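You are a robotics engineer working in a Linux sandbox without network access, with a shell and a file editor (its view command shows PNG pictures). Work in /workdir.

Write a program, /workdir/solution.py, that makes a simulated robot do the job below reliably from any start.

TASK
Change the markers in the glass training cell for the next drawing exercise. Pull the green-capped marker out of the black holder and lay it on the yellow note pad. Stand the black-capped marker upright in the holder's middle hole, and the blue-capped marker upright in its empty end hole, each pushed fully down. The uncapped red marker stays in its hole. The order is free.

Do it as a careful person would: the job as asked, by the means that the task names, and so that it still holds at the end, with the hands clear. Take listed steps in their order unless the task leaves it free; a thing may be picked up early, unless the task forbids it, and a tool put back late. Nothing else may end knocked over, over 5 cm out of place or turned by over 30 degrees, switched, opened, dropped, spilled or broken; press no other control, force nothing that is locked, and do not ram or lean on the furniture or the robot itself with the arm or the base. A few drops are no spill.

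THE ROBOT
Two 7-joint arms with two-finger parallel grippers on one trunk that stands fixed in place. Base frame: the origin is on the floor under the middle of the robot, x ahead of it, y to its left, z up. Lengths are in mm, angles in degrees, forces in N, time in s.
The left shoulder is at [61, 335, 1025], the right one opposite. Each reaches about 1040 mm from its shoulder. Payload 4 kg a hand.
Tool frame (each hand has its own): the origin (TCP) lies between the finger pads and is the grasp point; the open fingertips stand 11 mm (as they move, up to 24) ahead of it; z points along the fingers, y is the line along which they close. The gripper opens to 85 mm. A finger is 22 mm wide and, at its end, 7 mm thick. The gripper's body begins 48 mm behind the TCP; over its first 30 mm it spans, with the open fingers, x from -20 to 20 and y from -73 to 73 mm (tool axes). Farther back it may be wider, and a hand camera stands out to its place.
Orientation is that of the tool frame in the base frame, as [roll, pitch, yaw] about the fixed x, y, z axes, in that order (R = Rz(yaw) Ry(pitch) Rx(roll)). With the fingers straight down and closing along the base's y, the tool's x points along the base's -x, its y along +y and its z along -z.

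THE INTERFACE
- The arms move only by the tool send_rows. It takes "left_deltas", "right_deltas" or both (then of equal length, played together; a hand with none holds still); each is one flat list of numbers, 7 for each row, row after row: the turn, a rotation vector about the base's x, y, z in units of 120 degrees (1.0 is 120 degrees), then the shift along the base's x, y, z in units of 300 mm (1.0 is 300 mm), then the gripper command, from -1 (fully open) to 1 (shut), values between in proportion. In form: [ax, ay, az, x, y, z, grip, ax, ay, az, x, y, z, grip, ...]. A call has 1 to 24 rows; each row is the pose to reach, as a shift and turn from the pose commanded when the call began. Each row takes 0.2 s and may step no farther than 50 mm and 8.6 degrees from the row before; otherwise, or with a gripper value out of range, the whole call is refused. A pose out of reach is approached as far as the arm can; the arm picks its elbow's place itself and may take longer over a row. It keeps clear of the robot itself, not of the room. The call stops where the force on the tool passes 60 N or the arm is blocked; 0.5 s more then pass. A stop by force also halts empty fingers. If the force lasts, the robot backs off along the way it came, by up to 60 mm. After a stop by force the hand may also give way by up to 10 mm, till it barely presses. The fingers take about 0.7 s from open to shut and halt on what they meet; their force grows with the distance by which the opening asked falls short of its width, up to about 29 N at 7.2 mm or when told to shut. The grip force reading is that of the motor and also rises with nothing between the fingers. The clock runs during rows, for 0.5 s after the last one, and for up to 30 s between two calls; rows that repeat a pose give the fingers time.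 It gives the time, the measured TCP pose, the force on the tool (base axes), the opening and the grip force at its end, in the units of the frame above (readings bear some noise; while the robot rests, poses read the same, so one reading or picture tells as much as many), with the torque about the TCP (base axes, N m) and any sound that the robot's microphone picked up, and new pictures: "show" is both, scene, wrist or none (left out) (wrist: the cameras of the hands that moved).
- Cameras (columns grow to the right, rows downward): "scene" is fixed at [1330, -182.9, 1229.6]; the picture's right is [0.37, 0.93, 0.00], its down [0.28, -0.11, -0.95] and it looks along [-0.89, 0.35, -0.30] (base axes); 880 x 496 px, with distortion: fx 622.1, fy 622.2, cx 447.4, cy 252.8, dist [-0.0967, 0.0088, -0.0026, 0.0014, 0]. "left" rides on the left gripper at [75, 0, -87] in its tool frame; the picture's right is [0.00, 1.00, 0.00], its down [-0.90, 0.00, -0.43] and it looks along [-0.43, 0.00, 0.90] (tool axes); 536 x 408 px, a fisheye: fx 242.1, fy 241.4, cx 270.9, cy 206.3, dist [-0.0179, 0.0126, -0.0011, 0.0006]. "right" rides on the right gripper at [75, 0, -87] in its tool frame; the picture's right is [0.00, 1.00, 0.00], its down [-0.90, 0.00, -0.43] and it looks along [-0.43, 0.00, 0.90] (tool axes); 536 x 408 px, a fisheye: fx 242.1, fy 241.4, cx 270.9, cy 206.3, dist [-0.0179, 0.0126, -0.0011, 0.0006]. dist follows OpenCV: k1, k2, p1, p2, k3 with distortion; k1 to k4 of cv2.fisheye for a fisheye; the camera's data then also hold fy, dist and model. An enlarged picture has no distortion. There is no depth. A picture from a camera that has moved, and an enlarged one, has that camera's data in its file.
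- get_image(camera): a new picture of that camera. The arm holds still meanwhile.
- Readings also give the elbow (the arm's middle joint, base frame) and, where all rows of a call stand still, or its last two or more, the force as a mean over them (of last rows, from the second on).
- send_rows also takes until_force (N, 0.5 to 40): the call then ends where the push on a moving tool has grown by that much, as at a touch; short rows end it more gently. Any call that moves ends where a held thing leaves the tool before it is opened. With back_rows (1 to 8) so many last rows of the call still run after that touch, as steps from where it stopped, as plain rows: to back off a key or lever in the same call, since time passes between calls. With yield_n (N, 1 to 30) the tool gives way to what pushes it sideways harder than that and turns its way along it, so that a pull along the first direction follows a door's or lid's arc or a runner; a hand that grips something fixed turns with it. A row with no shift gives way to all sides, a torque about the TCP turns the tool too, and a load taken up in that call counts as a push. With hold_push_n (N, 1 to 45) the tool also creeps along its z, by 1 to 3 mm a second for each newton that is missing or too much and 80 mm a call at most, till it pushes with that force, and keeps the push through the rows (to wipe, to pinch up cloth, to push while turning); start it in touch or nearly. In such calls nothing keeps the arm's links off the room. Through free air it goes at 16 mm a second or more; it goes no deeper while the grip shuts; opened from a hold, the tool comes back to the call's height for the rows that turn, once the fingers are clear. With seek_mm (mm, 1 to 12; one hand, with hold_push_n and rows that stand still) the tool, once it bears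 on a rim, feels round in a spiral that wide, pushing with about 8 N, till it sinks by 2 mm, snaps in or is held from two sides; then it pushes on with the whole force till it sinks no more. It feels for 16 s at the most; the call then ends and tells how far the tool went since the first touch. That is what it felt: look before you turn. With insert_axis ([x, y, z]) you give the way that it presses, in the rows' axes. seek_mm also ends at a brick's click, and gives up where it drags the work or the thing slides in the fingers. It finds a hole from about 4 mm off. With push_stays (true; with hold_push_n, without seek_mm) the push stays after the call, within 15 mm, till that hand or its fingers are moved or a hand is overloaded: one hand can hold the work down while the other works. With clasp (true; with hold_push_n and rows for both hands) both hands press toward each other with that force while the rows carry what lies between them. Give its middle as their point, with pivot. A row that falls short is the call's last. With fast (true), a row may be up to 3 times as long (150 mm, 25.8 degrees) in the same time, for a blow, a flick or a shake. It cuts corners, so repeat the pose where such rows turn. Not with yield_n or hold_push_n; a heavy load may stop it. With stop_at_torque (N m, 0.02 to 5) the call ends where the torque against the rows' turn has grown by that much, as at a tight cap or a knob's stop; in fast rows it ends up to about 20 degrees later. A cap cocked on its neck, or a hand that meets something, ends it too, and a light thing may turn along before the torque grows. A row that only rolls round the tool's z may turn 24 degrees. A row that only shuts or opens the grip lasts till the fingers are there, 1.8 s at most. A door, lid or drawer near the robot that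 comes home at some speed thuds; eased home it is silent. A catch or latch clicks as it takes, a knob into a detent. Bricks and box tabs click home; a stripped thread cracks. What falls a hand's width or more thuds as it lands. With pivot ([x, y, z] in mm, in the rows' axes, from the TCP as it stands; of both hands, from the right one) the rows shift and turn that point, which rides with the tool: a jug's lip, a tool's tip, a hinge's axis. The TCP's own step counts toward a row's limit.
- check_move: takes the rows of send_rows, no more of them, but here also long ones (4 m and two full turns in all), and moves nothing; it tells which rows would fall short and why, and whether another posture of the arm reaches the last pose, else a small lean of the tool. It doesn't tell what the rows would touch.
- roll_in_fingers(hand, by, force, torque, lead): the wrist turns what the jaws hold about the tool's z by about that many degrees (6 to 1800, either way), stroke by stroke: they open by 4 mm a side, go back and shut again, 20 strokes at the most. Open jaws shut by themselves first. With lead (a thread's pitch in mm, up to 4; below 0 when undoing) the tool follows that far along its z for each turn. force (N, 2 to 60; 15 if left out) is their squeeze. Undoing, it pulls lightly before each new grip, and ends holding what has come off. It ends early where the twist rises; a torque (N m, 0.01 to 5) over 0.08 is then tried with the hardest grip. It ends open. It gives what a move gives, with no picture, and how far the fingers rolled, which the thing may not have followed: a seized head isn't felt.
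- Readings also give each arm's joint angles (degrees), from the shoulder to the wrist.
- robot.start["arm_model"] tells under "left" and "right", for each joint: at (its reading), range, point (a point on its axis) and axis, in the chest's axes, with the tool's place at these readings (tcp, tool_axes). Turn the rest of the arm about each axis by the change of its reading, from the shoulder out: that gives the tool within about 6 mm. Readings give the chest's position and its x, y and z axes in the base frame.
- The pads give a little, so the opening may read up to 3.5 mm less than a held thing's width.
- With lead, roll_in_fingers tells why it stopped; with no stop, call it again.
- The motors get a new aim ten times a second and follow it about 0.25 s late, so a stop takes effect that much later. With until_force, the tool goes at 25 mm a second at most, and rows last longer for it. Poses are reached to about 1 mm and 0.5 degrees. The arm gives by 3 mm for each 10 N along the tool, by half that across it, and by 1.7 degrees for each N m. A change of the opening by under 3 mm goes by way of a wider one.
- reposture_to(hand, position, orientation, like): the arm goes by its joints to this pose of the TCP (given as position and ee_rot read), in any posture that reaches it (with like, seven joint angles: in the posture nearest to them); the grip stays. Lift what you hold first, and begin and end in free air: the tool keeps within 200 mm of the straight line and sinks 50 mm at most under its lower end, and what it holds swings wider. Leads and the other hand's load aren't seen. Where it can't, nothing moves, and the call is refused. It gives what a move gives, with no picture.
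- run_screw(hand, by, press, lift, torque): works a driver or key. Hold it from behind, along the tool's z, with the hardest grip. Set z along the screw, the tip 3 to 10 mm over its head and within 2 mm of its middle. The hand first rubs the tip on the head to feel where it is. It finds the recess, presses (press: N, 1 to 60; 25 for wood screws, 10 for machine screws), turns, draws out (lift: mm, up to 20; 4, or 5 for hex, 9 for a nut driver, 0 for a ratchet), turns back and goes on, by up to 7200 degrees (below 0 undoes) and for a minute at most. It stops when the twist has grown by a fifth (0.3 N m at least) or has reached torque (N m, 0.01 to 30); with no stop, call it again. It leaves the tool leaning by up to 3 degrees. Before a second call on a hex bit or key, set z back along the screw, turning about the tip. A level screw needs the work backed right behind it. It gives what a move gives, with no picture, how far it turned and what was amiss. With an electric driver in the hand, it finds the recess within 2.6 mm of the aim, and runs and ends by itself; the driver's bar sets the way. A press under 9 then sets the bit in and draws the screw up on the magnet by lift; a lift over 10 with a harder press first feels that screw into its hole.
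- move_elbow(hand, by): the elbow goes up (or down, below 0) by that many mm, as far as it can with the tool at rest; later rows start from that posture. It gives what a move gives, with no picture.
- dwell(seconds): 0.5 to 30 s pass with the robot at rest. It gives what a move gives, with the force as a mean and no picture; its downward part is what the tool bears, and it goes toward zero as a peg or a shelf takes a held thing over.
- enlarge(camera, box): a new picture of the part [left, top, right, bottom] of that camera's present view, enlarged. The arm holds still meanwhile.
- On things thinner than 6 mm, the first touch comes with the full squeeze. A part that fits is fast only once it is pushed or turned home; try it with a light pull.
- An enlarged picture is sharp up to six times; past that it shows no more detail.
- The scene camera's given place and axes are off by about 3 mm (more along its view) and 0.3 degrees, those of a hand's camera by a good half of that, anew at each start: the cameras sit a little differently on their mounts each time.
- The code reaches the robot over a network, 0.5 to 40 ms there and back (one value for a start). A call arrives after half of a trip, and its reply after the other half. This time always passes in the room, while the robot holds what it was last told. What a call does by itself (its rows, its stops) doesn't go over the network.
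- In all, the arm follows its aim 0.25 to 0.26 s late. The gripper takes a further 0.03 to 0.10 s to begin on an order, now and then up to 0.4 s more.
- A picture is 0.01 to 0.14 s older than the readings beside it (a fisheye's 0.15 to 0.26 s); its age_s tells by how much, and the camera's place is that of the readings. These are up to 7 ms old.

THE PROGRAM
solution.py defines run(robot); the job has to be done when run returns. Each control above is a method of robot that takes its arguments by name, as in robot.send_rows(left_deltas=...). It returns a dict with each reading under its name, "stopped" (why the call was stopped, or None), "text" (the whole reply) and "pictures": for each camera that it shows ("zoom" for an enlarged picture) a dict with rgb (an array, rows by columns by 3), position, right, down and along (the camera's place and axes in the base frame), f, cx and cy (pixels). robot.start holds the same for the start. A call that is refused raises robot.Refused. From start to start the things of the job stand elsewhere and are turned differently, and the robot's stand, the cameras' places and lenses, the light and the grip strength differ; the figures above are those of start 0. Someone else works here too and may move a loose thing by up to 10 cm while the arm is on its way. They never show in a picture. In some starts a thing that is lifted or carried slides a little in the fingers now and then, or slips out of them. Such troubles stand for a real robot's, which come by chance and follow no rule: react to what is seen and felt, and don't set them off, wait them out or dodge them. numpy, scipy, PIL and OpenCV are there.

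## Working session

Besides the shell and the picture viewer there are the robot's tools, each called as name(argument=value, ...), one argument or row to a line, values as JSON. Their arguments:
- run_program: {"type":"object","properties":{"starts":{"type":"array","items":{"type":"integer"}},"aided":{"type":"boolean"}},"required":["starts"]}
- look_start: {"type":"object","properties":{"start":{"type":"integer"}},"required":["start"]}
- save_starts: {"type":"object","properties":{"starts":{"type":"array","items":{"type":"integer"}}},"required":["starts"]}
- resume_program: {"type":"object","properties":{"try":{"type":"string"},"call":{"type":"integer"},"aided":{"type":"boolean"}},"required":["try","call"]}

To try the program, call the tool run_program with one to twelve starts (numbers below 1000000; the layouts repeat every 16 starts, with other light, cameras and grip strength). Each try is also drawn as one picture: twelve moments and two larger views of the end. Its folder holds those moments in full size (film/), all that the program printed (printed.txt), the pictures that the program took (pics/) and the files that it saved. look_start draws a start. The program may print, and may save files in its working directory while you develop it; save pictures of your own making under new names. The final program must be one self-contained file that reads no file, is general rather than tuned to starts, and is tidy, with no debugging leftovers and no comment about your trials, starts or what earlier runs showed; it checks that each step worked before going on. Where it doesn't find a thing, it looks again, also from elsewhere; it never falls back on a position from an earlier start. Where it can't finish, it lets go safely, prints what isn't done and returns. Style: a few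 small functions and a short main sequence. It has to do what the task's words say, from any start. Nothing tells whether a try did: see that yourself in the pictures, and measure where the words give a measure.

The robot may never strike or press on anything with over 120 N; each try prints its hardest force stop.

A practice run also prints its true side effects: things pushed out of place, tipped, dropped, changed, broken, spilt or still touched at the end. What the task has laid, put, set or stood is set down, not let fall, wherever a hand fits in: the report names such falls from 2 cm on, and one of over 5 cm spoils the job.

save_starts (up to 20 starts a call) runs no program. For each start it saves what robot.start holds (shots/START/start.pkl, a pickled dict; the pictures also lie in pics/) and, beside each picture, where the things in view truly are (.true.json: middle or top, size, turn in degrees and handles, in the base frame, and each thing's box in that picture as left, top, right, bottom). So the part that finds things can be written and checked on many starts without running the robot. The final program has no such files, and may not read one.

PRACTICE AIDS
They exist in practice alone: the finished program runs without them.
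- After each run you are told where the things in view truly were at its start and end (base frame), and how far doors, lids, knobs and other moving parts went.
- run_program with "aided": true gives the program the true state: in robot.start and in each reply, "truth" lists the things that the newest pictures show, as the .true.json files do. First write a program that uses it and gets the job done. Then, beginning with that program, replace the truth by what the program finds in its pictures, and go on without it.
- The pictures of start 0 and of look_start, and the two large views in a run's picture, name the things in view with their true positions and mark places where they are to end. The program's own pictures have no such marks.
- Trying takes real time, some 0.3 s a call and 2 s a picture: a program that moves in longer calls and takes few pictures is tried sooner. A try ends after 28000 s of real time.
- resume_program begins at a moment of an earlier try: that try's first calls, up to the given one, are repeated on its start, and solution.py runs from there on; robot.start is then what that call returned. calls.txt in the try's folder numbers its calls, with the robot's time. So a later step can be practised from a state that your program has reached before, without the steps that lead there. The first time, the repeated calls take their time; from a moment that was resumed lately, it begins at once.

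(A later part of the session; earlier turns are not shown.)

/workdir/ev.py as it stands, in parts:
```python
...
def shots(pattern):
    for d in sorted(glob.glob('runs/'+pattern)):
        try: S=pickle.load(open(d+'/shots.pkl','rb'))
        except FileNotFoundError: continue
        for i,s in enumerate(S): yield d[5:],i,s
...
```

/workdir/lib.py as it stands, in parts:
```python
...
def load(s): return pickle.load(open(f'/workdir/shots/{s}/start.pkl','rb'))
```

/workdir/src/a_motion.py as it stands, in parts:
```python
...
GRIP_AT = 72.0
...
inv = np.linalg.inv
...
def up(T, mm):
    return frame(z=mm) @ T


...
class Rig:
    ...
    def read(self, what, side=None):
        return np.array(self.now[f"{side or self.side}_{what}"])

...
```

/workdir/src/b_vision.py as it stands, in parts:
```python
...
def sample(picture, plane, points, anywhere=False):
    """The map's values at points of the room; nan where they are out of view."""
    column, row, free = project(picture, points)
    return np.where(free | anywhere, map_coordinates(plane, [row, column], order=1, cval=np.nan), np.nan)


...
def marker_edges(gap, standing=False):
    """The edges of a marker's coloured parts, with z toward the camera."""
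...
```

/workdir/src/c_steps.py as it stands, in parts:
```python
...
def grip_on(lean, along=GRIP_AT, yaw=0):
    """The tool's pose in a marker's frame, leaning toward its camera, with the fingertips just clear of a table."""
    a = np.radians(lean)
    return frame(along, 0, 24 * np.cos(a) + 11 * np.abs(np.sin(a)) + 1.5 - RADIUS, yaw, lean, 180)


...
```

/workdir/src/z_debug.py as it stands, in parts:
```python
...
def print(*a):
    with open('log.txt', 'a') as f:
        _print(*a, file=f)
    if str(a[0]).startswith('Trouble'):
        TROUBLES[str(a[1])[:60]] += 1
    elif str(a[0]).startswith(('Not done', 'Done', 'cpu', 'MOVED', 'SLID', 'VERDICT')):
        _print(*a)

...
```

```bash
cd /workdir && cat src/b_vision.py; cat src/z_debug.py; cat src/y_stress.py; cat build.sh
```

```text
# ---------------------------------------------------------------- seeing

def project(picture, points):
    """Pixel columns and rows of points, and whether the camera's own hand leaves them in view."""
    axes = np.array([picture["right"], picture["down"], picture["along"]])
    x, y, z = np.moveaxis((points - picture["position"]) @ axes.T, -1, 0)
    r, k = np.hypot(x, y) + 1e-6, picture.get("dist", np.zeros(4))
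    angle = np.arctan2(r, z)
    if picture.get("model") == "fisheye":
        scale = angle * np.polyval([*k[3::-1], 1], angle ** 2) / r
    else:
        slope = np.tan(np.minimum(angle, 1.2))
        scale = slope * np.polyval([k[1], k[0], 1], slope ** 2) / r
    free = (picture.get("model") != "fisheye") | (y < 0.09 * z) | ((np.abs(x) < 0.09 * z) & (y < 0.62 * z))
    return picture["f"] * scale * x + picture["cx"], picture.get("fy", picture["f"]) * scale * y + picture["cy"], free


def tint(picture, colour):
    """A map of the picture that is about 1 on the colour and 0 on white."""
    rgb = picture["rgb"].astype(np.float32)
    rgb = rgb / rgb[rgb.min(2) >= np.percentile(rgb.min(2), 85)].mean(0) + 0.03
    (r, g, b), least, most = np.moveaxis(rgb, 2, 0), rgb.min(2), rgb.max(2)
    return {"white": np.minimum(least, 1) ** 2,
            "dark": -np.log(most) / 1.5,
            "black": np.maximum(-np.log(most) / 1.5 - 1.3 * (most - least) / (most + 0.1), 0),
            "blue": np.maximum(1.6 * (b - np.maximum(r, g)) / (b + 0.1), 0),
            "green": np.maximum(1.6 * np.minimum(g - r, 3 * (g - b)) / (g + 0.1), 0),
            "red": 1.6 * (r - np.maximum(g, b)) / (r + 0.1),
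            "yellow": 3 * (g - b - np.abs(r - g)) / (g + 0.1),
            "paper": 4 * (np.minimum(r, g) - b) / (g + 0.1) * np.clip(4 * (g - 0.35), 0, 1)}[colour]


def sample(picture, plane, points, anywhere=False):
    """The map's values at points of the room; nan where they are out of view."""
    column, row, free = project(picture, points)
    return np.where(free | anywhere, map_coordinates(plane, [row, column], order=1, cval=np.nan), np.nan)


def overlay(plan, near, far, half, yaw, filled=True):
    """At each place of a plan, its mean over a turned rectangle, or along the three nearer sides of it."""
    reach = int(np.hypot(max(far, -near), half)) + 3
    corners = carry(frame(reach, reach, 0, yaw), [[far, half, 0], [near, half, 0], [near, -half, 0], [far, -half, 0]])
    shape, stencil = [np.int32(16 * corners[:, :2])], np.zeros((2 * reach + 1,) * 2, np.uint8)
    if filled:
        cv2.fillPoly(stencil, shape, 255, cv2.LINE_AA, 4)
    else:
        cv2.polylines(stencil, shape, False, 255, 1, cv2.LINE_AA, 4)
    return cv2.filter2D(plan, -1, stencil / stencil.sum())


def find_cell(pictures):
    """The cell's frame (middle of its front rail, x inward), from its white floor and the rails' yellow strips."""
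    x, y = np.meshgrid(np.arange(100, 1400, 5), np.arange(-1100, 1100, 5))
    yellow, white = ([np.nan_to_num(sample(p, tint(p, colour), np.dstack([x, y, 0 * x + FLOOR + 4]), True))
                      for p in pictures] for colour in ("yellow", "white"))
    strips = np.mean([cv2.morphologyEx(m, cv2.MORPH_TOPHAT, np.ones((4, 4))).clip(0, 0.6) for m in yellow], 0)
    found = []
    for yaw in np.arange(-75, 76, 1.5):
        scores = overlay(strips, 0, 70, 66, yaw, filled=False) * overlay(np.mean(white, 0), 0, 70, 66, yaw)
        found.append((scores.max(), x.flat[scores.argmax()], y.flat[scores.argmax()], yaw))
    score, x, y, yaw = max(found)
    return frame(x, y, FLOOR, yaw) if score > 0.04 else None


def find_pad(pictures, cell):
    """The pad's frame. Glare may bleach its paper, so its binding, its shaded sides and its plain face count too."""
    x, y = np.meshgrid(np.arange(-90, 450, 3), np.arange(-390, 390, 3))
    points, bulge, lines = carry(cell, np.dstack([x, y, 0 * x + PAD_TOP])), 0, 0
    for picture in pictures:
        paper, dark = (sample(picture, tint(picture, colour), points) for colour in ("paper", "dark"))
        slope = np.nan_to_num(np.gradient(cv2.GaussianBlur(paper, (5, 5), 1)))
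        slope /= np.hypot(np.hypot(*slope), 0.04)
        bulge -= np.gradient(slope[0], axis=0) + np.gradient(slope[1], axis=1)      # sums to the edges around an area
        lines += np.tanh(10 * cv2.morphologyEx(np.nan_to_num(dark), cv2.MORPH_TOPHAT, np.ones((4, 4))))
    scores = np.array([13.5 * overlay(bulge, -33.3, 33.3, 22.2, yaw) + 1.3 * overlay(bulge, 28.7, 33.3, 22.2, yaw)
                       + 0.5 * overlay(lines, -34.3, 34.3, 23.2, yaw, filled=False) - 2 * overlay(lines, -31, 26, 20, yaw)
                       for yaw in range(0, 360, 3)])
    scores[:, (x < 30) | (x > 330) | (np.abs(y) > 250)] = 0
    turn, *at = np.unravel_index(scores.argmax(), scores.shape)
    x, y, elsewhere = x[tuple(at)], y[tuple(at)], np.hypot(x - x[tuple(at)], y - y[tuple(at)]) > 30
    return cell @ frame(x, y, PAD_TOP, 3 * turn) if scores.max() - scores[:, elsewhere].max() > 0.4 else None


def edges(points, across):
    """Pairs of points just inside and just outside of an outline."""
    points, across = np.broadcast_arrays(np.array(points, float), np.array(across, float))
    return np.stack([points - across, points + across], 1)


def marker_edges(gap, standing=False):
    """The edges of a marker's coloured parts, with z toward the camera."""
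    rings = [(CAP, -1, CAP_RADIUS), (BAND[1], 1, RADIUS), (BAND[0], -1, RADIUS)] + [(PLUG, 1, RADIUS)] * (not standing)
    flanks = [(x, CAP_RADIUS) for x in range(106, 140, 8)] + [(np.mean(BAND), RADIUS)] + [(9, 5)] * (not standing)
    return np.concatenate(
        [edges([[x, r * np.sin(a), r * np.cos(a)] for a in (-0.6, -0.2, 0.2, 0.6)], [gap * way, 0, 0]) for x, way, r in rings]
        + [edges([[x, side * r, 0] for x, r in flanks], [0, side * gap, 0]) for side in (-1, 1)])


def box_edges(size, gap):
    """The upper and lower edges of a box that stands on the origin."""
    outline = [(t, s, 0, s) for t in np.linspace(-0.85, 0.85, 7) for s in (-1, 1)]
    outline += [(s, t, s, 0) for t in np.linspace(-0.75, 0.75, 4) for s in (-1, 1)]
    return np.concatenate([edges([[x * size[0] / 2, y * size[1] / 2, z] for x, y, _, _ in outline],
                                 [[gap * u, gap * v, gap * w] for _, _, u, v in outline])
                           for z, w in ((0, -1), (size[2], 1))])


def ring_edges(radius, gap):
    around = np.array([[np.cos(a), np.sin(a), 0] for a in np.arange(24) * np.pi / 12])
    return edges(radius * around, gap * around)


def matcher(picture, colour, pairs):
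    """A function that tells, up to 1, how well edges of that colour fit at given frames."""
    plane = tint(picture, colour)

    def match(T):
        seen = sample(picture, plane, carry(T, pairs.reshape(-1, 3)))
        return np.nansum(np.tanh(2 * (seen[:, ::2] - seen[:, 1::2])), 1) / len(pairs)
    return match


def fit(match, place, seeds, spread, least):
    """The frame place(*values) that matches best, searched for around the seeds; None if it scores under least."""
    seeds = np.array(seeds, float).reshape(-1, len(spread))
    if not len(seeds):
        return None
    for k in range(14):
        scores = np.concatenate([match(place(*part.T)) for part in np.array_split(seeds, len(seeds) // 4000 + 1)])
        best = seeds[np.argsort(-scores)[:25]]
        seeds = np.r_[best, best[rng.integers(len(best), size=500)] + rng.normal(size=(500, len(spread))) * spread * 0.78 ** k]
    return place(*best[0]) if scores.max() > least else None


def grid(*ranges):
    return np.mgrid[ranges].reshape(len(ranges), -1).T


def seeds_of(picture, colour, cell, height, step):
    """Places in the cell at that height that show the colour, each with every yaw."""
    spots = grid(np.s_[-20:420:step], np.s_[-330:330:step], np.s_[height:height + 1])
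    spots = spots[sample(picture, tint(picture, colour), carry(cell, spots)) > 0.3, :2]
    return np.c_[np.repeat(spots, 60, 0), np.tile(np.arange(0, 360, 6), len(spots))]


def find_holder(picture, cell):
    """The holder's frame: a black box with the red marker standing in it."""
    body = matcher(picture, "dark", box_edges(HOLDER, 2))
    red = matcher(picture, "red", np.array([[[HOLE_X["red"], 0, z], [HOLE_X["red"] + x, y, z]] for z in (123, 140, 148)
                                            for x, y in ((10, 0), (-10, 0), (0, 10), (0, -10))]))
    return fit(lambda T: 1.6 * body(T) + 0.3 * red(T), lambda x, y, yaw: cell @ frame(x, y, 0, yaw) @ frame(-HOLE_X["red"]),
               seeds_of(picture, "red", cell, 123, 3), (4, 4, 4), 0.72)


def over_pad(pad, points, margin=0.0):
    return (np.abs(carry(inv(pad), points)[..., :2]) < PAD[:2] / 2 - margin).all(-1)


def find_lying(picture, colour, cell, pad):
    """The frame of the marker of that colour where it lies on the floor or on the pad."""
    def place(x, y, yaw):
        T = cell @ frame(x, y, RADIUS, yaw) @ frame(-120)
        return T if pad is None else up(T, PAD_TOP * over_pad(pad, carry(T, [[GRIP_AT, 0, 0]]))[..., 0])
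    return fit(matcher(picture, colour, marker_edges(2.7)), place, seeds_of(picture, colour, cell, RADIUS, 3.5), (3, 3, 3), 0.64)


def find_standing(picture, colour, holder):
    """The frame of the marker of that colour if it stands in one of the holes, where it may lean a little."""
    holes = carry(holder, [[HOLE_X[name], 0, HOLDER[2]] for name in ("end", "middle")])
    away = holes - picture["position"]
    upright = frame(*holes.T, np.degrees(np.arctan2(away[:, 1], away[:, 0])), -90)
    parts = matcher(picture, colour, np.r_[marker_edges(1.3, True), marker_edges(2.7, True)])

    def match(T):
        astray = np.linalg.norm(carry(T, [[HOLE_DEPTH, 0, 0]]) - holes, axis=-1).min(1)
        return parts(T) - (astray / 35) ** 2 - 2 * (1 - T[:, 2, 0])
    return fit(match, lambda k, y, z, yaw, pitch: upright[np.int32(k)] @ frame(0, y, z, yaw, pitch) @ frame(-HOLE_DEPTH),
               grid(np.s_[0:2], *[np.s_[-9:10:3]] * 2, *[np.s_[-12:13:2]] * 2), (0, 2, 2, 1.5, 1.5), 0.52)


def find_hole(picture, hole):
    """The frame of an empty hole near where it is expected."""
    return fit(matcher(picture, "dark", np.r_[ring_edges(7.5, 0.8), ring_edges(7.5, 2.5)]),
               lambda x, y: hole @ frame(x, y), grid(np.s_[-12:13:1.5], np.s_[-12:13:1.5]), (1, 1), 0.62)


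def find_held(picture, colour, expected):
    """The frame of the marker in the fingers, where it may have slid lengthwise."""
    return fit(matcher(picture, colour, np.r_[marker_edges(1), marker_edges(2.5)]), lambda x, y: expected @ frame(x, y),
               grid(np.s_[-40:41:1], np.s_[-3:4:1]), (1, 0.5), 0.4)


# ================================================================ debug layer (development builds only)
import inspect, pickle, time
np.set_printoptions(precision=1, suppress=True, linewidth=220)
import collections
SHOTS, DBG, TROUBLES = [], {}, collections.Counter()
_print = print


def print(*a):
    with open('log.txt', 'a') as f:
        _print(*a, file=f)
    if str(a[0]).startswith('Trouble'):
        TROUBLES[str(a[1])[:60]] += 1
    elif str(a[0]).startswith(('Not done', 'Done', 'cpu', 'MOVED', 'SLID', 'VERDICT')):
        _print(*a)

_SKIP = {'_where', 'call', 'note', 'wrapped', 'run', '_run', '<module>', '<lambda>', '_run_code', '_run_module_as_main', 'attempt'}


def _where():
    return '/'.join(f.function for f in inspect.stack(0)[::-1] if f.function not in _SKIP)


def _true(truth, colour):
    for t in truth or []:
        if t['name'] == colour + ' marker':
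            caps = np.array([c['centre'] for c in truth if c['name'] == 'marker cap'] or [[0, 0, 0]])
            d = caps - t['centre']
            d = d[np.argmin(abs(np.linalg.norm(d, axis=1) - 56))]
            if abs(np.linalg.norm(d) - 56) < 3:
                d = d / np.linalg.norm(d)
                return np.array([t['centre'] - 66 * d, t['centre'] + 74 * d])


LAST = {}


def _watch(r, rig):
    for t in r.get('truth') or []:
        n = t['name']
        if n in ('green marker', 'black marker', 'blue marker', 'red marker', 'note pad', 'black marker holder', 'practice block', 'peg board'):
            v = np.array(t['centre'], float)
            busy = rig is not None and rig.colour and n.startswith(rig.colour + ' marker') and 'holder' not in n and (rig.grip == SHUT or DBG['n'] - DBG.get('shut', -9) < 3)
            if n in LAST and not busy and np.abs(v - LAST[n][0]).max() > 6:
                print('MOVED', n, LAST[n][0], v, f"#{LAST[n][1]}-{DBG['n']}")
            LAST[n] = v, DBG['n']
            if (e := _true(r['truth'], n.split()[0])) is not None and n.endswith('marker'):
                LAST[n + ' ends'] = e
    if rig is not None and rig.grip == SHUT:
        DBG['shut'] = DBG['n']


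class Spy:
    def __init__(self, robot):
        self._r, self.start, self.Refused = robot, robot.start, robot.Refused
        DBG['truth'], DBG['n'] = robot.start.get('truth'), 0

    def __getattr__(self, name):
        def call(**k):
            r = getattr(self._r, name)(**k)
            DBG['n'] += 1
            rig = DBG.get('rig')
            DBG['truth'] = r.get('truth')
            _watch(r, rig)
            if rig is None:
                return r
            s = rig.side
            if name in ('get_image', 'enlarge'):
                pic = list(r['pictures'].values())[0]
                SHOTS.append(dict(tag=_where(), pic=pic, tool=rig.pose(), truth=r.get('truth'), held=rig.held, seen=dict(rig.seen),
                                  cell=rig.cell, q=rig.read('joint angles'), colour=getattr(rig, 'colour', None)))
                pickle.dump(SHOTS, open('shots.pkl', 'wb'))
                print(f"#{DBG['n']} SHOT {len(SHOTS) - 1} {_where()}", [(t['name'][:9], t['centre']) for t in r.get('truth') or [] if t['name'] in ('green marker', 'black marker', 'blue marker', 'note pad', 'black marker holder') and 'centre' in t])
            elif name != 'dwell':
                T = frame(*r[s + '_position'], *r[s + '_ee_rot'][::-1])
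                extra = ''
                if rig.held is not None and (ends := _true(r.get('truth'), rig.colour)) is not None:
                    extra = f"inhand {carry(inv(T @ DBG.get('held0', rig.held)), ends).ravel() - [0, 0, 0, 140, 0, 0]}"
                    if _where().endswith('insert/move') and (h := [t for t in r['truth'] if t['name'] == 'black marker holder']):
                        H = frame(*h[0]['centre'][:2], FLOOR, h[0]['yaw'] + 179.6)
                        extra += f" tail-hole {carry(inv(hole_of(H, JOBS[rig.colour])), ends[:1])[0]}"
                print(f"#{DBG['n']} t{r['clock']:.0f} {_where()} p{np.array(r[s + '_position'])} F{np.array(r[s + '_contact_force'])} w{r[s + '_grip_width']} {'q%s' % np.int32(r[s + '_joint angles']) if name == 'reposture_to' else ''} {extra} {(r['stopped'] or '')[:150]}",
                      r['text'][r['text'].find('sound'):][:80] if 'sound' in r['text'] else '')
            return r
        return call


def _wrap(name, after):
    inner = globals()[name]

    def wrapped(*a, **k):
        out = inner(*a, **k)
        after(out, *a, **k)
        return out
    globals()[name] = wrapped


def _marker_log(kind):
    def after(T, picture, colour, *a):
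        ends = _true(DBG.get('truth'), colour)
        if T is not None or kind != 'standing':
            print('    ', kind, colour, f"score {DBG['score']:.2f}", None if T is None else carry(T, [[0, 0, 0], [140, 0, 0]]).ravel(),
                  '' if T is None or ends is None else f"ERR {(carry(T, [[0, 0, 0], [140, 0, 0]]) - ends).ravel()}",
                  f"vs grip {carry(inv(DBG['rig'].pose() @ DBG['held0']) @ T, [[0, 0, 0], [140, 0, 0]]).ravel() - [0, 0, 0, 140, 0, 0]}" if kind == 'held' and T is not None else '')
    return after


def _thing_log(kind):
    def after(T, *a):
        print('    ', kind, f"score {DBG['score']:.2f}", None if T is None else (T[:3, 3], round(np.degrees(np.arctan2(T[1, 0], T[0, 0])), 1)))
    return after


_fit = fit


def fit(match, place, seeds, spread, least):
    T = _fit(match, place, seeds, spread, -9)
    DBG['score'] = 0 if T is None else match(T[None])[0]
    return T if DBG['score'] > least else None


for _k in ('lying', 'standing', 'held'):
    _wrap('find_' + _k, _marker_log(_k))
for _k in ('holder', 'pad', 'hole'):
    _wrap('find_' + _k, _thing_log(_k))
_wrap('find_cell', lambda T, *a: print('cell', None if T is None else (T[:3, 3], np.degrees(np.arctan2(T[1, 0], T[0, 0])).round(1))))
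_wrap('best_stroke', lambda out, rig, marker: print('STROKE', 'top' if out[1] else 'beside', 'tip', (inv(marker) @ out[0][0][1] @ frame(z=24))[:2, 3], 'shift', (out[0][0][2] - out[0][0][1])[:2, 3], 'axis', out[0][0][1][:3, 2] * 100))
_take = take


def take(rig, colour, grip):
    DBG['held0'] = inv(grip)
    print('TAKE', colour, round(np.degrees(np.arcsin(-grip[2, 0]))), f"@{grip[0, 3]:.0f}{'r' if grip[1, 1] > 0 else ''}")
    return _take(rig, colour, grip)


_init = Rig.__init__


def _rig_init(self, *a):
    DBG['rig'] = self
    _init(self, *a)


Rig.__init__ = _rig_init
_run = run


def run(robot):
    _run(Spy(robot))
    if LAST:
        tilt = {c: np.degrees(np.arccos(np.clip(np.diff(LAST[c + ' marker ends'], axis=0)[0, 2] / 140, -1, 1))).round(1) for c in ('black', 'blue', 'red') if c + ' marker ends' in LAST}
        print('VERDICT tilt', *[f'{c} {v}' for c, v in tilt.items()], 'green-pad', LAST['green marker'][0] - LAST['note pad'][0])
    print('cpu', round(time.process_time()), dict(TROUBLES))


# ================================================================ practice harness: random drops while carrying
_plain = Spy.__getattr__


def _dropping(self, name):
    call = _plain(self, name)

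    def wrapped(**k):
        r = call(**k)
        rig = DBG.get('rig')
        luck = DBG.setdefault('luck', np.random.default_rng(int(self.start['pictures']['scene']['rgb'].sum())))
        chance = 0
        if rig is not None and rig.held is not None and name in ('reposture_to', 'send_rows') and not r['stopped'] and 'until_force' not in k:
            T = frame(*r[rig.side + '_position'], *r[rig.side + '_ee_rot'][::-1]) @ rig.held
            near = box_gaps(thing_boxes({'holder': rig.seen['holder']}), carry(T, [[70, 0, 0]]) * (1, 1, 0) + (0, 0, 870))[0]
            chance = (0.05 if near < 5 else 0.35 if near < 70 else 0.06) * (T[2, 3] > 900)
        if luck.random() < chance and DBG.setdefault('drops', 0) < 6:
            DBG['drops'] += 1
            v = luck.normal(size=3) * 0.02
            print('DROP at', np.array(r[rig.side + '_position']))
            _plain(self, 'send_rows')(**{rig.side + '_deltas': [0, 0, 0, *v, 0.6, 0, 0, 0, *(2 * v), 0.6, 0, 0, 0, *(3 * v), 0.6]})
            r = _plain(self, 'send_rows')(**{rig.side + '_deltas': [0, 0, 0, 0, 0, 0, 1] * 3})
            r['stopped'] = 'harness'
        return r
    return wrapped


Spy.__getattr__ = _dropping
#!/bin/sh
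cd /workdir
if [ "$1" = final ]; then cat src/a_motion.py src/b_vision.py src/c_steps.py > solution.py
else cat src/a_motion.py src/b_vision.py src/c_steps.py src/z_debug.py $1 > solution.py; fi
python -c "import ast;ast.parse(open('solution.py').read())" && wc -l solution.py
```

```bash
cd /workdir && ls runs | tail -12; cat lg.sh; cat sheet.py; sh lg.sh 015_start129 | tail -70 | cut -c1-230
```

```text
014_start118
014_start119
014_start121
014_start123
015_start121
015_start124
015_start125
015_start126
015_start127
015_start128
015_start129
015_start138
#!/bin/sh
# lg.sh run : compact log
grep -v -e '/travel ' -e '^ *leans' runs/$1/log.txt | sed -e 's/stopped in row \([0-9]*\).*force on the tool changed.*/TOUCH \1/' -e 's/np.float64//' -e "s/SHOT \([0-9]*\) \([a-z_/]*\) .*/SHOT \1 \2/" -e 's/transfer\///' | cut -c1-190
"""sheet.py run:idx,idx run:idx ... -> pics/a.png"""
import pickle,sys,glob,numpy as np
from PIL import Image,ImageDraw
ims=[]
for a in sys.argv[1:]:
    run,_,idx=a.partition(':'); d=sorted(glob.glob('runs/'+run))[0]
    S=pickle.load(open(d+'/shots.pkl','rb'))
    for i in ([int(v) for v in idx.split(',')] if idx else range(len(S))):
        im=Image.fromarray(S[i]['pic']['rgb']); ImageDraw.Draw(im).text((3,3),f"{run} {i} {S[i]['tag'][-40:]}",fill=(255,0,0)); ims.append(im)
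W=Image.new('RGB',(536*3,410*((len(ims)+2)//3)))
for i,im in enumerate(ims): W.paste(im,(536*(i%3),410*(i//3)))
W.save('pics/a.png')
     lying black score 0.84 [602.  325.1 850.8 717.7 246.3 850.8] ERR [-0.8 -2.9  0.9  2.1  1.  -1.6] 
     lying blue score 0.85 [601.5  94.2 850.8 674.8 213.5 850.8] ERR [ 3.  -3.2  0.9  1.  -1.9 -1.6] 
TAKE blue 20 @72
#306 SHOT 47 take/take/look
     lying blue score 0.89 [601.4  96.  850.8 675.6 214.7 850.8] ERR [ 2.9 -1.4  0.9  1.7 -0.7 -1.6] 
#307 t531 take/take/move p[639.3 157.3 889.7] F[ 0.1  0.2 -0.6] w32.0    
#308 t536 take/take/move p[639.8 157.2 870.7] F[1.  0.  0.7] w32.0   TOUCH 20
#309 t536 take/take/move p[639.7 157.7 872.9] F[-0.3 -0.9  0.5] w32.0    
#310 t538 take/take/fingers p[639.8 157.6 873.3] F[ 0.1 -1.5  0.7] w10.4    
#311 t540 take/take/move p[639.5 157.5 961.6] F[-0.7  0.  -0.5] w10.4  inhand [-0.5  0.4 -1.6 -0.6 -0.4  0.7]  
DROP at [ 697.5  209.2 1004.6]
MOVED black marker [656. 289. 851.] [648. 278. 851.] #315-316
Trouble: the marker slipped out of the fingers
#317 t549 let_go/fingers p[700.1 188.6 976.4] F[-0.1  0.2  0.2] w31.9    
#318 t551 let_go/move p[ 700.5  188.2 1032.5] F[ 0.3  0.2 -0.5] w31.9    
#319 t553 let_go/fingers p[ 700.5  188.2 1032.1] F[ 0.1 -0.4 -0.1] w31.9    
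#325 SHOT 48 survey/look
#327 SHOT 49 survey/look
     holder score 0.97 (array([739.1, 328.4, 845. ]), (-0.5))
     pad score 0.97 (array([637.1, -34.1, 851.5]), (-133.5))
     lying green score 0.76 [ 621.5 -107.5  857.2  655.    28.5  857.2] ERR [ 0.7 -4.2 -1.8  1.9 -4.5 -1.8] 
     lying black score 0.85 [594.9 316.  850.8 708.  233.4 850.8] ERR [-0.8 -2.4  0.9  1.4  0.6 -1.6] 
     lying blue score 0.83 [651.8 141.1 850.8 594.1 268.7 850.8] ERR [ 2.1 -0.6  0.9  1.1 -1.  -1.6] 
TAKE blue 20 @72
#332 SHOT 50 take/take/look
     lying blue score 0.89 [652.9 144.  850.8 594.5 271.2 850.8] ERR [ 3.2  2.4  0.9  1.4  1.6 -1.6] 
#333 t575 take/take/move p[622.8 210.1 890.4] F[ 0.3 -0.8  0.8] w31.9    
#334 t579 take/take/move p[623.  209.4 870.9] F[-0.1 -0.8  0.1] w31.9   TOUCH 19
#335 t580 take/take/move p[623.  209.5 873.1] F[ 0.  -0.6 -0.3] w31.9    
#336 t582 take/take/fingers p[623.  209.4 873.2] F[-0.2 -0.7  0.1] w10.4    
#337 t584 take/take/move p[622.7 209.5 964.1] F[ 0.2 -0.2  0. ] w10.4  inhand [-0.8  2.4 -1.2 -0.9 -1.4  1.3]  
DROP at [ 666.1  212.4 1003.7]
Trouble: the arm fell short: harness
Trouble: the arm fell short: None
MOVED black marker [648. 278. 851.] [662. 301. 851.] #344-345
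Trouble: the marker slipped out of the fingers
#346 t601 let_go/fingers p[668.7 159.  979.1] F[0.1 0.3 0.4] w31.8    
#352 SHOT 51 survey/look
#354 SHOT 52 survey/look
     holder score 0.96 (array([739.4, 328.4, 845. ]), (-0.4))
     pad score 0.96 (array([637.1, -34.1, 851.5]), (-133.5))
     lying green score 0.75 [ 621.5 -107.5  857.2  654.9   28.4  857.2] ERR [ 0.6 -4.3 -1.8  1.9 -4.6 -1.8] 
     lying black score 0.80 [604.5 331.9 850.8 727.4 264.7 850.8] ERR [-0.4 -2.4  0.9  1.5  1.  -1.6] 
     lying blue score 0.81 [636.5 289.5 850.8 730.2 185.5 850.8] ERR [-1.1 -3.1  0.9  2.7  0.2 -1.6] 
TAKE blue 0 @72
#360 SHOT 53 take/take/look
     lying blue score 0.88 [634.9 290.9 850.8 726.2 184.8 850.8] ERR [-2.8 -1.7  0.9 -1.3 -0.5 -1.6] 
#361 t626 take/take/move p[681.  236.6 888.2] F[ 0.5 -0.3  0.4] w31.8    
#362 t630 take/take/move p[682.1 236.5 868.4] F[-1.2 -0.6  0.5] w31.8   TOUCH 21
#363 t631 take/take/move p[682.  236.6 870.6] F[0.3 0.8 0.3] w31.8    
#364 t633 take/take/fingers p[682.  236.6 870.6] F[ 0.2 -1.  -0.2] w10.4    
#365 t635 take/take/move p[681.7 238.3 959.7] F[0.2 0.1 0.6] w10.4  inhand [ 0.8 -0.7 -1.1  0.8  0.2  1.4]  
#373 SHOT 54 insert/look
     hole score 0.87 (array([690.7, 329.7, 907. ]), (-0.4))
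     held blue score 0.71 [ 695.5  197.8  930.6  712.1  254.3 1057.6] ERR [ 0.5 -1.7  0.   2.3  0.7 -1.2] vs grip [-0.3 -1.8  0.  -0.3 -1.8  0. ]
#374 t651 insert/move p[684.  310.9 997.5] F[ 0.2 -0.7 -0.6] w10.4  inhand [ 0.6 -0.1  0.7  0.6  0.   1.2] tail-hole [-0.  -2.5 19. ]  
#375 t656 insert/move p[683.7 312.  966.8] F[ 0.6  0.8 -0.2] w10.4  inhand [ 0.3 -0.4  0.8  0.3 -0.3  1.2] tail-hole [ -0.   -1.5 -12. ]  
#376 t661 insert/move p[683.3 310.4 948.2] F[ 0.3  0.1 -0.1] w10.4  inhand [ 0.8  0.8 -0.4  0.7 -0.1  1.6] tail-hole [ -1.   -1.3 -30. ] TOUCH 20
#377 t663 insert/release/fingers p[683.8 311.2 948.4] F[0.2 0.1 0.5] w31.8    
#378 t665 insert/release/move p[665.3 243.7 946.2] F[ 0.4 -0.2 -0.3] w31.8    
#384 SHOT 55 survey/look
#386 SHOT 56 survey/look
     holder score 0.96 (array([739.2, 329.2, 845. ]), (-0.7))
     pad score 0.96 (array([637.1, -34.1, 851.5]), (-133.5))
     lying green score 0.74 [ 620.9 -107.4  857.2  654.8   28.4  857.2] ERR [ 0.1 -4.2 -1.8  1.8 -4.6 -1.8] 
     lying black score 0.81 [604.2 331.8 850.8 727.3 265.  850.8] ERR [-0.8 -2.5  0.9  1.3  1.3 -1.6] 
     standing blue score 0.75 [ 689.2  327.2  877.   690.3  333.5 1016.9] ERR [ 0.2 -2.8  0.   1.3  3.5 -0.1] 
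Not done: the black marker.
VERDICT tilt black 89.0 blue 0.0 green-pad [-1. -9.  9.]
cpu 143 {'the marker slipped out of the fingers': 6, 'the black marker is not where it was': 9, 'the arm fell short: harness': 1, 'the arm fell short: None': 1}
```

```bash
cd /workdir && sh lg.sh 015_start129 | grep -n -A4 'TAKE black' | tail -40 | cut -c1-200
```

```text
140-#177 SHOT 23 take/take/look
141-     lying black score 0.55 None  
142-Trouble: the black marker is not where it was
143-#178 t318 let_go/fingers p[607.8 321.1 962.6] F[-0.4  0.5 -0.1] w32.3    
--
153:TAKE black 20 @8
154-#192 SHOT 26 take/take/look
155-     lying black score 0.51 None  
156-Trouble: the black marker is not where it was
157-#193 t342 let_go/fingers p[607.9 320.6 962.6] F[ 0.5 -0.6  0.7] w32.3    
--
167:TAKE black 20 @8
168-#207 SHOT 29 take/take/look
169-     lying black score 0.57 None  
170-Trouble: the black marker is not where it was
171-#208 t367 let_go/fingers p[607.5 321.2 963.1] F[-0.1 -0.2 -0.5] w32.3    
--
181:TAKE black 20 @8
182-#222 SHOT 32 take/take/look
183-     lying black score 0.56 None  
184-Trouble: the black marker is not where it was
185-#223 t391 let_go/fingers p[607.4 321.3 963. ] F[ 1.  -0.4  0.5] w32.3    
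--
195:TAKE black 20 @8
196-#237 SHOT 35 take/take/look
197-     lying black score 0.56 None  
198-Trouble: the black marker is not where it was
199-#238 t415 let_go/fingers p[607.1 321.4 962.5] F[ 0.4 -0.4 -0.9] w32.3    
--
209:TAKE black 20 @8
210-#252 SHOT 38 take/take/look
211-     lying black score 0.57 None  
212-Trouble: the black marker is not where it was
213-#253 t439 let_go/fingers p[607.5 321.2 962.3] F[ 0.2  0.1 -0.1] w32.3    
--
223:TAKE black 20 @8
224-#267 SHOT 41 take/take/look
225-     lying black score 0.56 None  
226-Trouble: the black marker is not where it was
227-#268 t465 let_go/fingers p[608.1 320.9 963.1] F[ 0.6  0.5 -0.4] w32.3    
```

```bash
cd /workdir && python sheet.py 015_start129:22,23,26
```

```text
(no output)
```

View /workdir/pics/a.png

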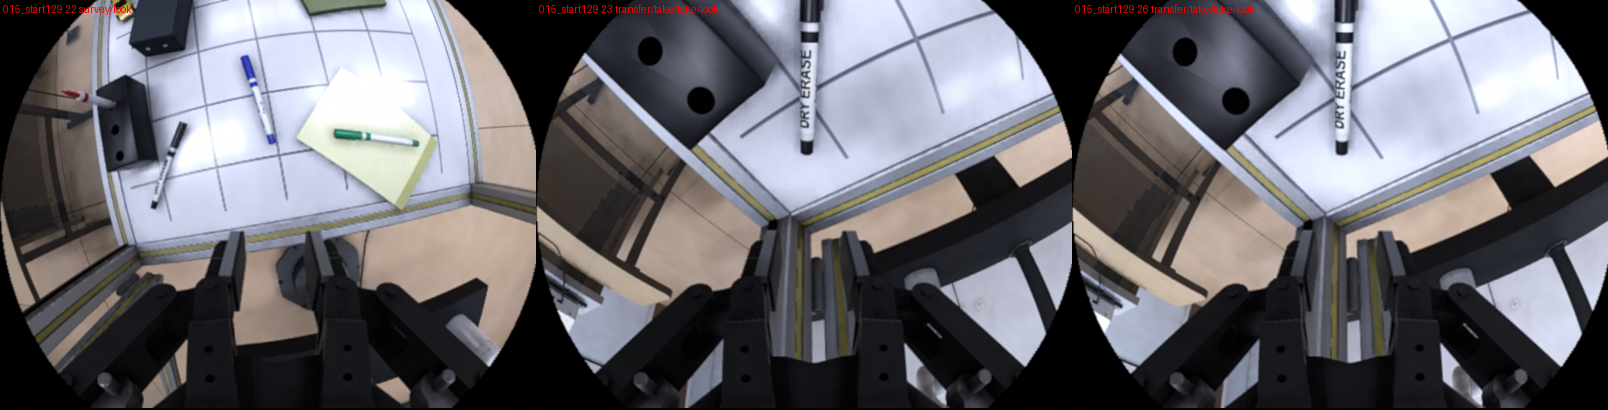

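```bash
cd /workdir && cat e17.py | head -40; cat > e20.py <<'E'
import numpy as np, pickle
exec(open('src/a_motion.py').read()+open('src/b_vision.py').read()+open('src/c_steps.py').read())
S=pickle.load(open('runs/015_start129/shots.pkl','rb'))
s=S[23]; pic=dict(s['pic']); T=s['tool']
cam=np.eye(4); cam[:3,:3]=np.array([pic['right'],pic['down'],pic['along']]).T; cam[:3,3]=pic['position']
rel=inv(T)@cam
pairs=marker_edges(2.7)
def vis(tool):
    c=tool@rel; p=dict(pic,position=c[:3,3],right=c[:3,0],down=c[:3,1],along=c[:3,2])
    v=sample(p,np.ones(pic['rgb'].shape[:2],np.float32),pairs.reshape(-1,3))
    return 1-np.isnan(v[::2]+v[1::2]).mean()
for name,f in (('as is',lambda l,a,y: up(grip_on(l,a,y),90)),('middle',lambda l,a,y: up(grip_on(l,GRIP_AT,y),90)),('130 up',lambda l,a,y: up(grip_on(l,a,y),130))):
    print(name)
    for y in (0,180):
        for l in (-60,-45,-30,-15,0,20,40):
            print(y,l,[round(vis(f(l,a,y)),2) for a in (8,25,48,72,95,115,132)])
E
python e20.py | sed 's/np.float64//g'
```

```text
"""Stuck cases of a stress run, replanned offline."""
from ev import *
class Fake:
    Refused=KeyError
    def __init__(s,start): s.start=start; s.now=dict(start)
    def reposture_to(s,hand,position,orientation,like):
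        s.now=dict(s.now); s.now[hand+'_position']=position; s.now[hand+'_ee_rot']=orientation; s.now[hand+'_joint angles']=like; s.now['stopped']=None; return s.now
def make(n,cell=None):
    st=pickle.load(open(f'shots/{n%16}/start.pkl','rb'))
    cell=find_cell(st['pictures'].values()) if cell is None else cell
    rig=Rig(Fake(st),cell)
    idle, working = sorted(rig.arms, key=lambda side: -np.linalg.norm(rig.arms[side].point[1] - carry(cell, [[150, 150, 0]])))
    rig.use(idle); park(rig); rig.use(working)
    rig.travel([[rig.cell @ frame(*VIEWS[0], yaw, -15, 180)] for yaw in (0, -10)])
    return rig
def name(g): return None if g is None else f"{np.degrees(np.arcsin(-g[2,0])):.0f}@{g[0,3]:.0f}{'r' if g[1,1]>0 else ''}"
if __name__=='__main__':
  for n,cs in {112:'black',113:'black',114:'green black blue',116:'green black blue',117:'black',118:'black',119:'green',120:'black',121:'green blue',122:'black',123:'green black blue'}.items():
    S=pickle.load(open(f'runs/013_start{n}/shots.pkl','rb'))[-1]
    rig=make(n,S['cell']); rig.seen=S['seen']
    for c in cs.split():
        t=time.time(); print(n,c,name(best_grip(rig,ALL_GRIPS,turned(rig.seen[c]))),round(time.time()-t,1),flush=True)
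as is
0 -60 [(1.0), (1.0), (0.8), (0.8), (0.8), (0.67), (0.33)]
0 -45 [(1.0), (1.0), (1.0), (0.8), (0.8), (0.8), (0.8)]
0 -30 [(1.0), (1.0), (1.0), (1.0), (1.0), (0.8), (0.8)]
0 -15 [(1.0), (1.0), (1.0), (1.0), (1.0), (1.0), (1.0)]
0 0 [(1.0), (1.0), (1.0), (1.0), (1.0), (1.0), (1.0)]
0 20 [(0.8), (0.93), (1.0), (1.0), (1.0), (1.0), (1.0)]
0 40 [(0.2), (0.53), (0.87), (1.0), (1.0), (1.0), (1.0)]
180 -60 [(0.2), (0.2), (0.2), (0.53), (0.87), (1.0), (1.0)]
180 -45 [(0.2), (0.2), (0.6), (0.87), (1.0), (1.0), (1.0)]
180 -30 [(0.53), (0.8), (1.0), (1.0), (1.0), (1.0), (1.0)]
180 -15 [(1.0), (1.0), (1.0), (1.0), (1.0), (1.0), (1.0)]
180 0 [(1.0), (1.0), (1.0), (1.0), (1.0), (1.0), (1.0)]
180 20 [(1.0), (1.0), (1.0), (1.0), (1.0), (1.0), (0.8)]
180 40 [(1.0), (1.0), (1.0), (1.0), (0.8), (0.8), (0.8)]
middle
0 -60 [(0.8), (0.8), (0.8), (0.8), (0.8), (0.8), (0.8)]
0 -45 [(0.8), (0.8), (0.8), (0.8), (0.8), (0.8), (0.8)]
0 -30 [(1.0), (1.0), (1.0), (1.0), (1.0), (1.0), (1.0)]
0 -15 [(1.0), (1.0), (1.0), (1.0), (1.0), (1.0), (1.0)]
0 0 [(1.0), (1.0), (1.0), (1.0), (1.0), (1.0), (1.0)]
0 20 [(1.0), (1.0), (1.0), (1.0), (1.0), (1.0), (1.0)]
0 40 [(1.0), (1.0), (1.0), (1.0), (1.0), (1.0), (1.0)]
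180 -60 [(0.53), (0.53), (0.53), (0.53), (0.53), (0.53), (0.53)]
180 -45 [(0.87), (0.87), (0.87), (0.87), (0.87), (0.87), (0.87)]
180 -30 [(1.0), (1.0), (1.0), (1.0), (1.0), (1.0), (1.0)]
180 -15 [(1.0), (1.0), (1.0), (1.0), (1.0), (1.0), (1.0)]
180 0 [(1.0), (1.0), (1.0), (1.0), (1.0), (1.0), (1.0)]
180 20 [(1.0), (1.0), (1.0), (1.0), (1.0), (1.0), (1.0)]
180 40 [(1.0), (1.0), (1.0), (1.0), (1.0), (1.0), (1.0)]
130 up
0 -60 [(1.0), (1.0), (0.8), (0.8), (0.8), (0.67), (0.27)]
0 -45 [(1.0), (1.0), (1.0), (1.0), (0.8), (0.8), (0.8)]
0 -30 [(1.0), (1.0), (1.0), (1.0), (1.0), (1.0), (0.8)]
0 -15 [(1.0), (1.0), (1.0), (1.0), (1.0), (1.0), (1.0)]
0 0 [(1.0), (1.0), (1.0), (1.0), (1.0), (1.0), (1.0)]
0 20 [(0.87), (1.0), (1.0), (1.0), (1.0), (1.0), (1.0)]
0 40 [(0.2), (0.33), (0.73), (0.93), (1.0), (1.0), (1.0)]
180 -60 [(0.2), (0.2), (0.2), (0.47), (0.8), (1.0), (1.0)]
180 -45 [(0.2), (0.2), (0.8), (1.0), (1.0), (1.0), (1.0)]
180 -30 [(0.87), (1.0), (1.0), (1.0), (1.0), (1.0), (1.0)]
180 -15 [(1.0), (1.0), (1.0), (1.0), (1.0), (1.0), (1.0)]
180 0 [(1.0), (1.0), (1.0), (1.0), (1.0), (1.0), (1.0)]
180 20 [(1.0), (1.0), (1.0), (1.0), (1.0), (1.0), (0.8)]
180 40 [(1.0), (1.0), (1.0), (1.0), (0.8), (0.8), (0.8)]
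```

```bash
cd /workdir && sh lg.sh 015_start128 | grep -B8 -A12 'STROKE' | grep -v -e 'SHOT' -e 'pad score' | cut -c1-170 | head -120
```

```text
     lying green score 0.29 None  
     lying green score 0.57 None  
     lying green score 0.58 None  
     lying green score 0.69 [744.7 218.4 850.8 816.8 338.5 850.8] ERR [ 13.4  20.7 -58.9  16.1  19.3 -63.9] 
#58 t92 nudge/fingers p[ 659.6  192.4 1115.1] F[-0.2 -0.4  0.6] w0.2    
STROKE top tip [20.  0.] shift [-30.9 -51.4] axis [ 33.1  55.1 -76.6]
#62 t99 nudge/move p[747.  222.2 898.6] F[-0.4 -0.6 -0.6] w0.2    
#63 t104 nudge/move p[747.  222.6 870.2] F[-0.9 -0.6  0.5] w0.2   TOUCH 19
#64 t104 nudge/move p[747.  222.6 870.1] F[-1.2 -0.1  2.8] w0.2    
#65 t108 nudge/move p[716.3 171.2 870.2] F[1.8 2.1 3.4] w0.2    
#66 t111 nudge/move p[715.9 170.9 959. ] F[ 1.3 -0.5 -0.6] w0.2    
#67 t113 nudge/fingers p[716.1 170.8 958.5] F[ 0.3 -0.5  0.3] w31.7    
     holder score 1.01 (array([788.9, 280.7, 845. ]), (1.6))
     lying green score 0.82 [737.4 165.9 850.8 866.4 220.3 850.8] ERR [ 1.1  0.6  0.9  1.2  0.5 -1.6] 
     lying black score 0.96 [695.5 319.8 850.8 650.7 187.2 850.8] ERR [ 3.4  1.9  0.9  1.3  2.6 -1.6] 
--
     holder score 1.03 (array([789.2, 280.6, 845. ]), (2.0))
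     lying green score 0.78 [624.9 -83.6 857.2 764.6 -74.9 857.2] ERR [ 0.6  3.3 -1.8  0.9 -0.5 -1.8] 
     lying black score 0.92 [687.7 267.5 850.8 805.9 192.4 850.8] ERR [-0.5 -0.4  0.9  1.6  2.7 -1.6] 
     lying blue score 0.87 [701.2 120.2 850.8 841.1 125.6 850.8] ERR [ 1.1  0.6  0.9  1.1  0.9 -1.6] 
#157 t269 nudge/fingers p[ 626.6   83.8 1094.6] F[ 0.4  0.2 -0.3] w0.2    
STROKE top tip [120.  -0.] shift [-50.6  32.2] axis [ 34.5  54.3 -76.6]
#162 t280 nudge/move p[780.3 191.  898.6] F[0.  0.  0.2] w0.2    
#163 t283 nudge/move p[781.  190.3 880.3] F[ 0.5 -0.4  0.5] w0.2   TOUCH 14
#164 t284 nudge/move p[780.9 190.1 880.1] F[-1.2 -0.2  1.9] w0.2    
#165 t288 nudge/move p[731.1 222.1 878.2] F[0.3 0.5 0. ] w0.2    
#166 t291 nudge/move p[730.3 222.8 967.4] F[-0.3 -0.3 -0.1] w0.2    
#167 t293 nudge/fingers p[730.4 222.8 967.5] F[ 0.5  0.1 -1.1] w31.9    
     holder score 1.03 (array([789. , 280.8, 845. ]), (2.0))
     lying green score 0.70 [625.3 -86.4 850.8 765.  -77.4 850.8] ERR [ 1.1  0.4 -8.2  1.3 -3.  -8.2] 
     lying black score 0.90 [682.9 265.9 850.8 805.1 197.6 850.8] ERR [ 0.2  1.1  0.9  0.9  2.3 -1.6] 
     lying blue score 0.88 [700.5 120.8 850.8 840.4 126.2 850.8] ERR [ 0.5  1.1  0.9  0.5  1.6 -1.6] 
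#180 t312 nudge/fingers p[ 563.5  -35.1 1124.4] F[-0.7  0.   0.2] w0.4    
STROKE top tip [20.  0.] shift [-52.4  29.2] axis [ 31.3  56.1 -76.6]
#185 t321 nudge/move p[693.2 241.9 897.9] F[0.6 0.6 0.3] w0.4    
#186 t324 nudge/move p[692.8 242.7 875.5] F[-0.3 -0.8 -0.2] w0.4   TOUCH 16
#187 t325 nudge/move p[692.9 242.3 875.4] F[-0.5 -0.5  1.5] w0.4    
#188 t329 nudge/move p[640.1 272.6 873.5] F[-0.1 -0.1 -0.3] w0.4    
#189 t332 nudge/move p[640.4 272.3 964.6] F[0.5 0.5 0.7] w0.4    
#190 t334 nudge/fingers p[640.4 272.4 964.6] F[ 0.2 -0.8  0.3] w31.9    
     holder score 1.02 (array([788.4, 280.8, 845. ]), (0.9))
     lying green score 0.70 [624.9 -86.7 850.8 764.6 -77.6 850.8] ERR [ 0.6  0.2 -8.2  0.9 -3.2 -8.2] 
     lying black score 0.90 [682.2 269.2 850.8 803.8 199.9 850.8] ERR [-0.   0.6  0.9  1.2  2.6 -1.5] 
     lying blue score 0.88 [700.3 121.  850.8 840.2 125.9 850.8] ERR [ 0.2  1.3  0.9  0.3  1.3 -1.6] 
#203 t354 nudge/fingers p[ 563.4  -35.1 1124.7] F[ 0.3 -0.8  0.7] w0.0    
STROKE top tip [120.  -0.] shift [-52.1  29.7] axis [ 31.8  55.8 -76.6]
#208 t363 nudge/move p[778.8 195.4 897.6] F[-0.2 -0.3  0.2] w0.0    
#209 t366 nudge/move p[778.5 195.6 879.1] F[-0.4 -0.4  1.3] w0.0   TOUCH 14
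#210 t367 nudge/move p[778.3 195.5 879. ] F[-0.9 -0.3  1.5] w0.0    
#211 t371 nudge/move p[726.4 225.9 878. ] F[-0.5  0.4 -0.4] w0.0    
#212 t374 nudge/move p[726.8 226.3 967.1] F[-0.3  0.2 -0.5] w0.0    
#213 t375 nudge/fingers p[726.9 226.1 967.2] F[-0.6 -0.7  0.4] w31.8    
     holder score 1.04 (array([789. , 280.9, 845. ]), (2.1))
     lying green score 0.71 [625.1 -86.6 850.8 764.8 -77.7 850.8] ERR [ 0.8  0.2 -8.2  1.1 -3.3 -8.2] 
     lying black score 0.90 [676.8 267.5 850.8 802.9 206.5 850.8] ERR [-0.1  1.   0.9  0.7  2.6 -1.6] 
     lying blue score 0.88 [700.4 121.1 850.8 840.3 125.8 850.8] ERR [ 0.4  1.5  0.9  0.4  1.2 -1.6] 
#226 t396 nudge/fingers p[ 564.1  -34.4 1125.1] F[ 0.2 -0.1 -0.4] w0.0    
STROKE top tip [120.  -0.] shift [-54.   26.1] axis [ 28.   57.9 -76.6]
#231 t406 nudge/move p[778.2 200.8 897.5] F[-0.1  0.5  0.8] w0.0    
#232 t409 nudge/move p[777.7 200.7 879.7] F[ 0.1 -0.5  0.4] w0.0   TOUCH 14
#233 t410 nudge/move p[777.5 200.4 879.5] F[-0.8 -0.5  1.4] w0.0    
#234 t413 nudge/move p[723.9 227.1 877.9] F[0.1 1.2 0. ] w0.0    
#235 t416 nudge/move p[724.5 227.1 968. ] F[-0.6  0.5 -0.9] w0.0    
#236 t418 nudge/fingers p[724.1 226.9 967.9] F[-0.3 -0.4  0.4] w32.0    
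     holder score 1.02 (array([788.9, 281. , 845. ]), (2.1))
     lying green score 0.70 [625.2 -86.3 850.8 765.  -77.7 850.8] ERR [ 1.   0.6 -8.2  1.3 -3.3 -8.2] 
     lying black score 0.91 [672.5 265.8 850.8 801.8 212.  850.8] ERR [-0.1  0.1  0.9  1.1  2.9 -1.6] 
     lying blue score 0.88 [700.6 121.  850.8 840.5 126.1 850.8] ERR [ 0.6  1.3  0.9  0.6  1.4 -1.6] 
#249 t439 nudge/fingers p[ 564.   -34.4 1125.1] F[ 0.2 -0.1 -0.1] w0.0    
STROKE top tip [120.   0.] shift [-55.4  23. ] axis [ 51.1  39.1 -76.6]
#254 t448 nudge/move p[770.6 211.2 898. ] F[-0.6  0.3 -0.3] w0.0    
#255 t451 nudge/move p[771.5 210.7 880.1] F[ 0.5 -0.1  1. ] w0.0   TOUCH 14
#256 t452 nudge/move p[771.4 210.6 879.9] F[-0.6 -0.7  2.4] w0.0    
#257 t456 nudge/move p[715.7 233.2 878.7] F[ 1.  -0.7  0.3] w0.0    
#258 t458 nudge/move p[715.2 234.  968.6] F[-0.1  0.7 -0.7] w0.0    
#259 t460 nudge/fingers p[715.2 234.  968.6] F[-0.5  0.3 -0.7] w32.0    
     holder score 0.93 (array([788.5, 283. , 845. ]), (-0.3))
     lying green score 0.72 [624.8 -86.4 850.8 764.5 -77.6 850.8] ERR [ 0.6  0.4 -8.2  0.8 -3.2 -8.2] 
     lying black score 0.89 [664.6 267.2 850.8 796.4 219.8 850.8] ERR [-1.2 -1.5  0.9  0.8  3.5 -1.6] 
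```

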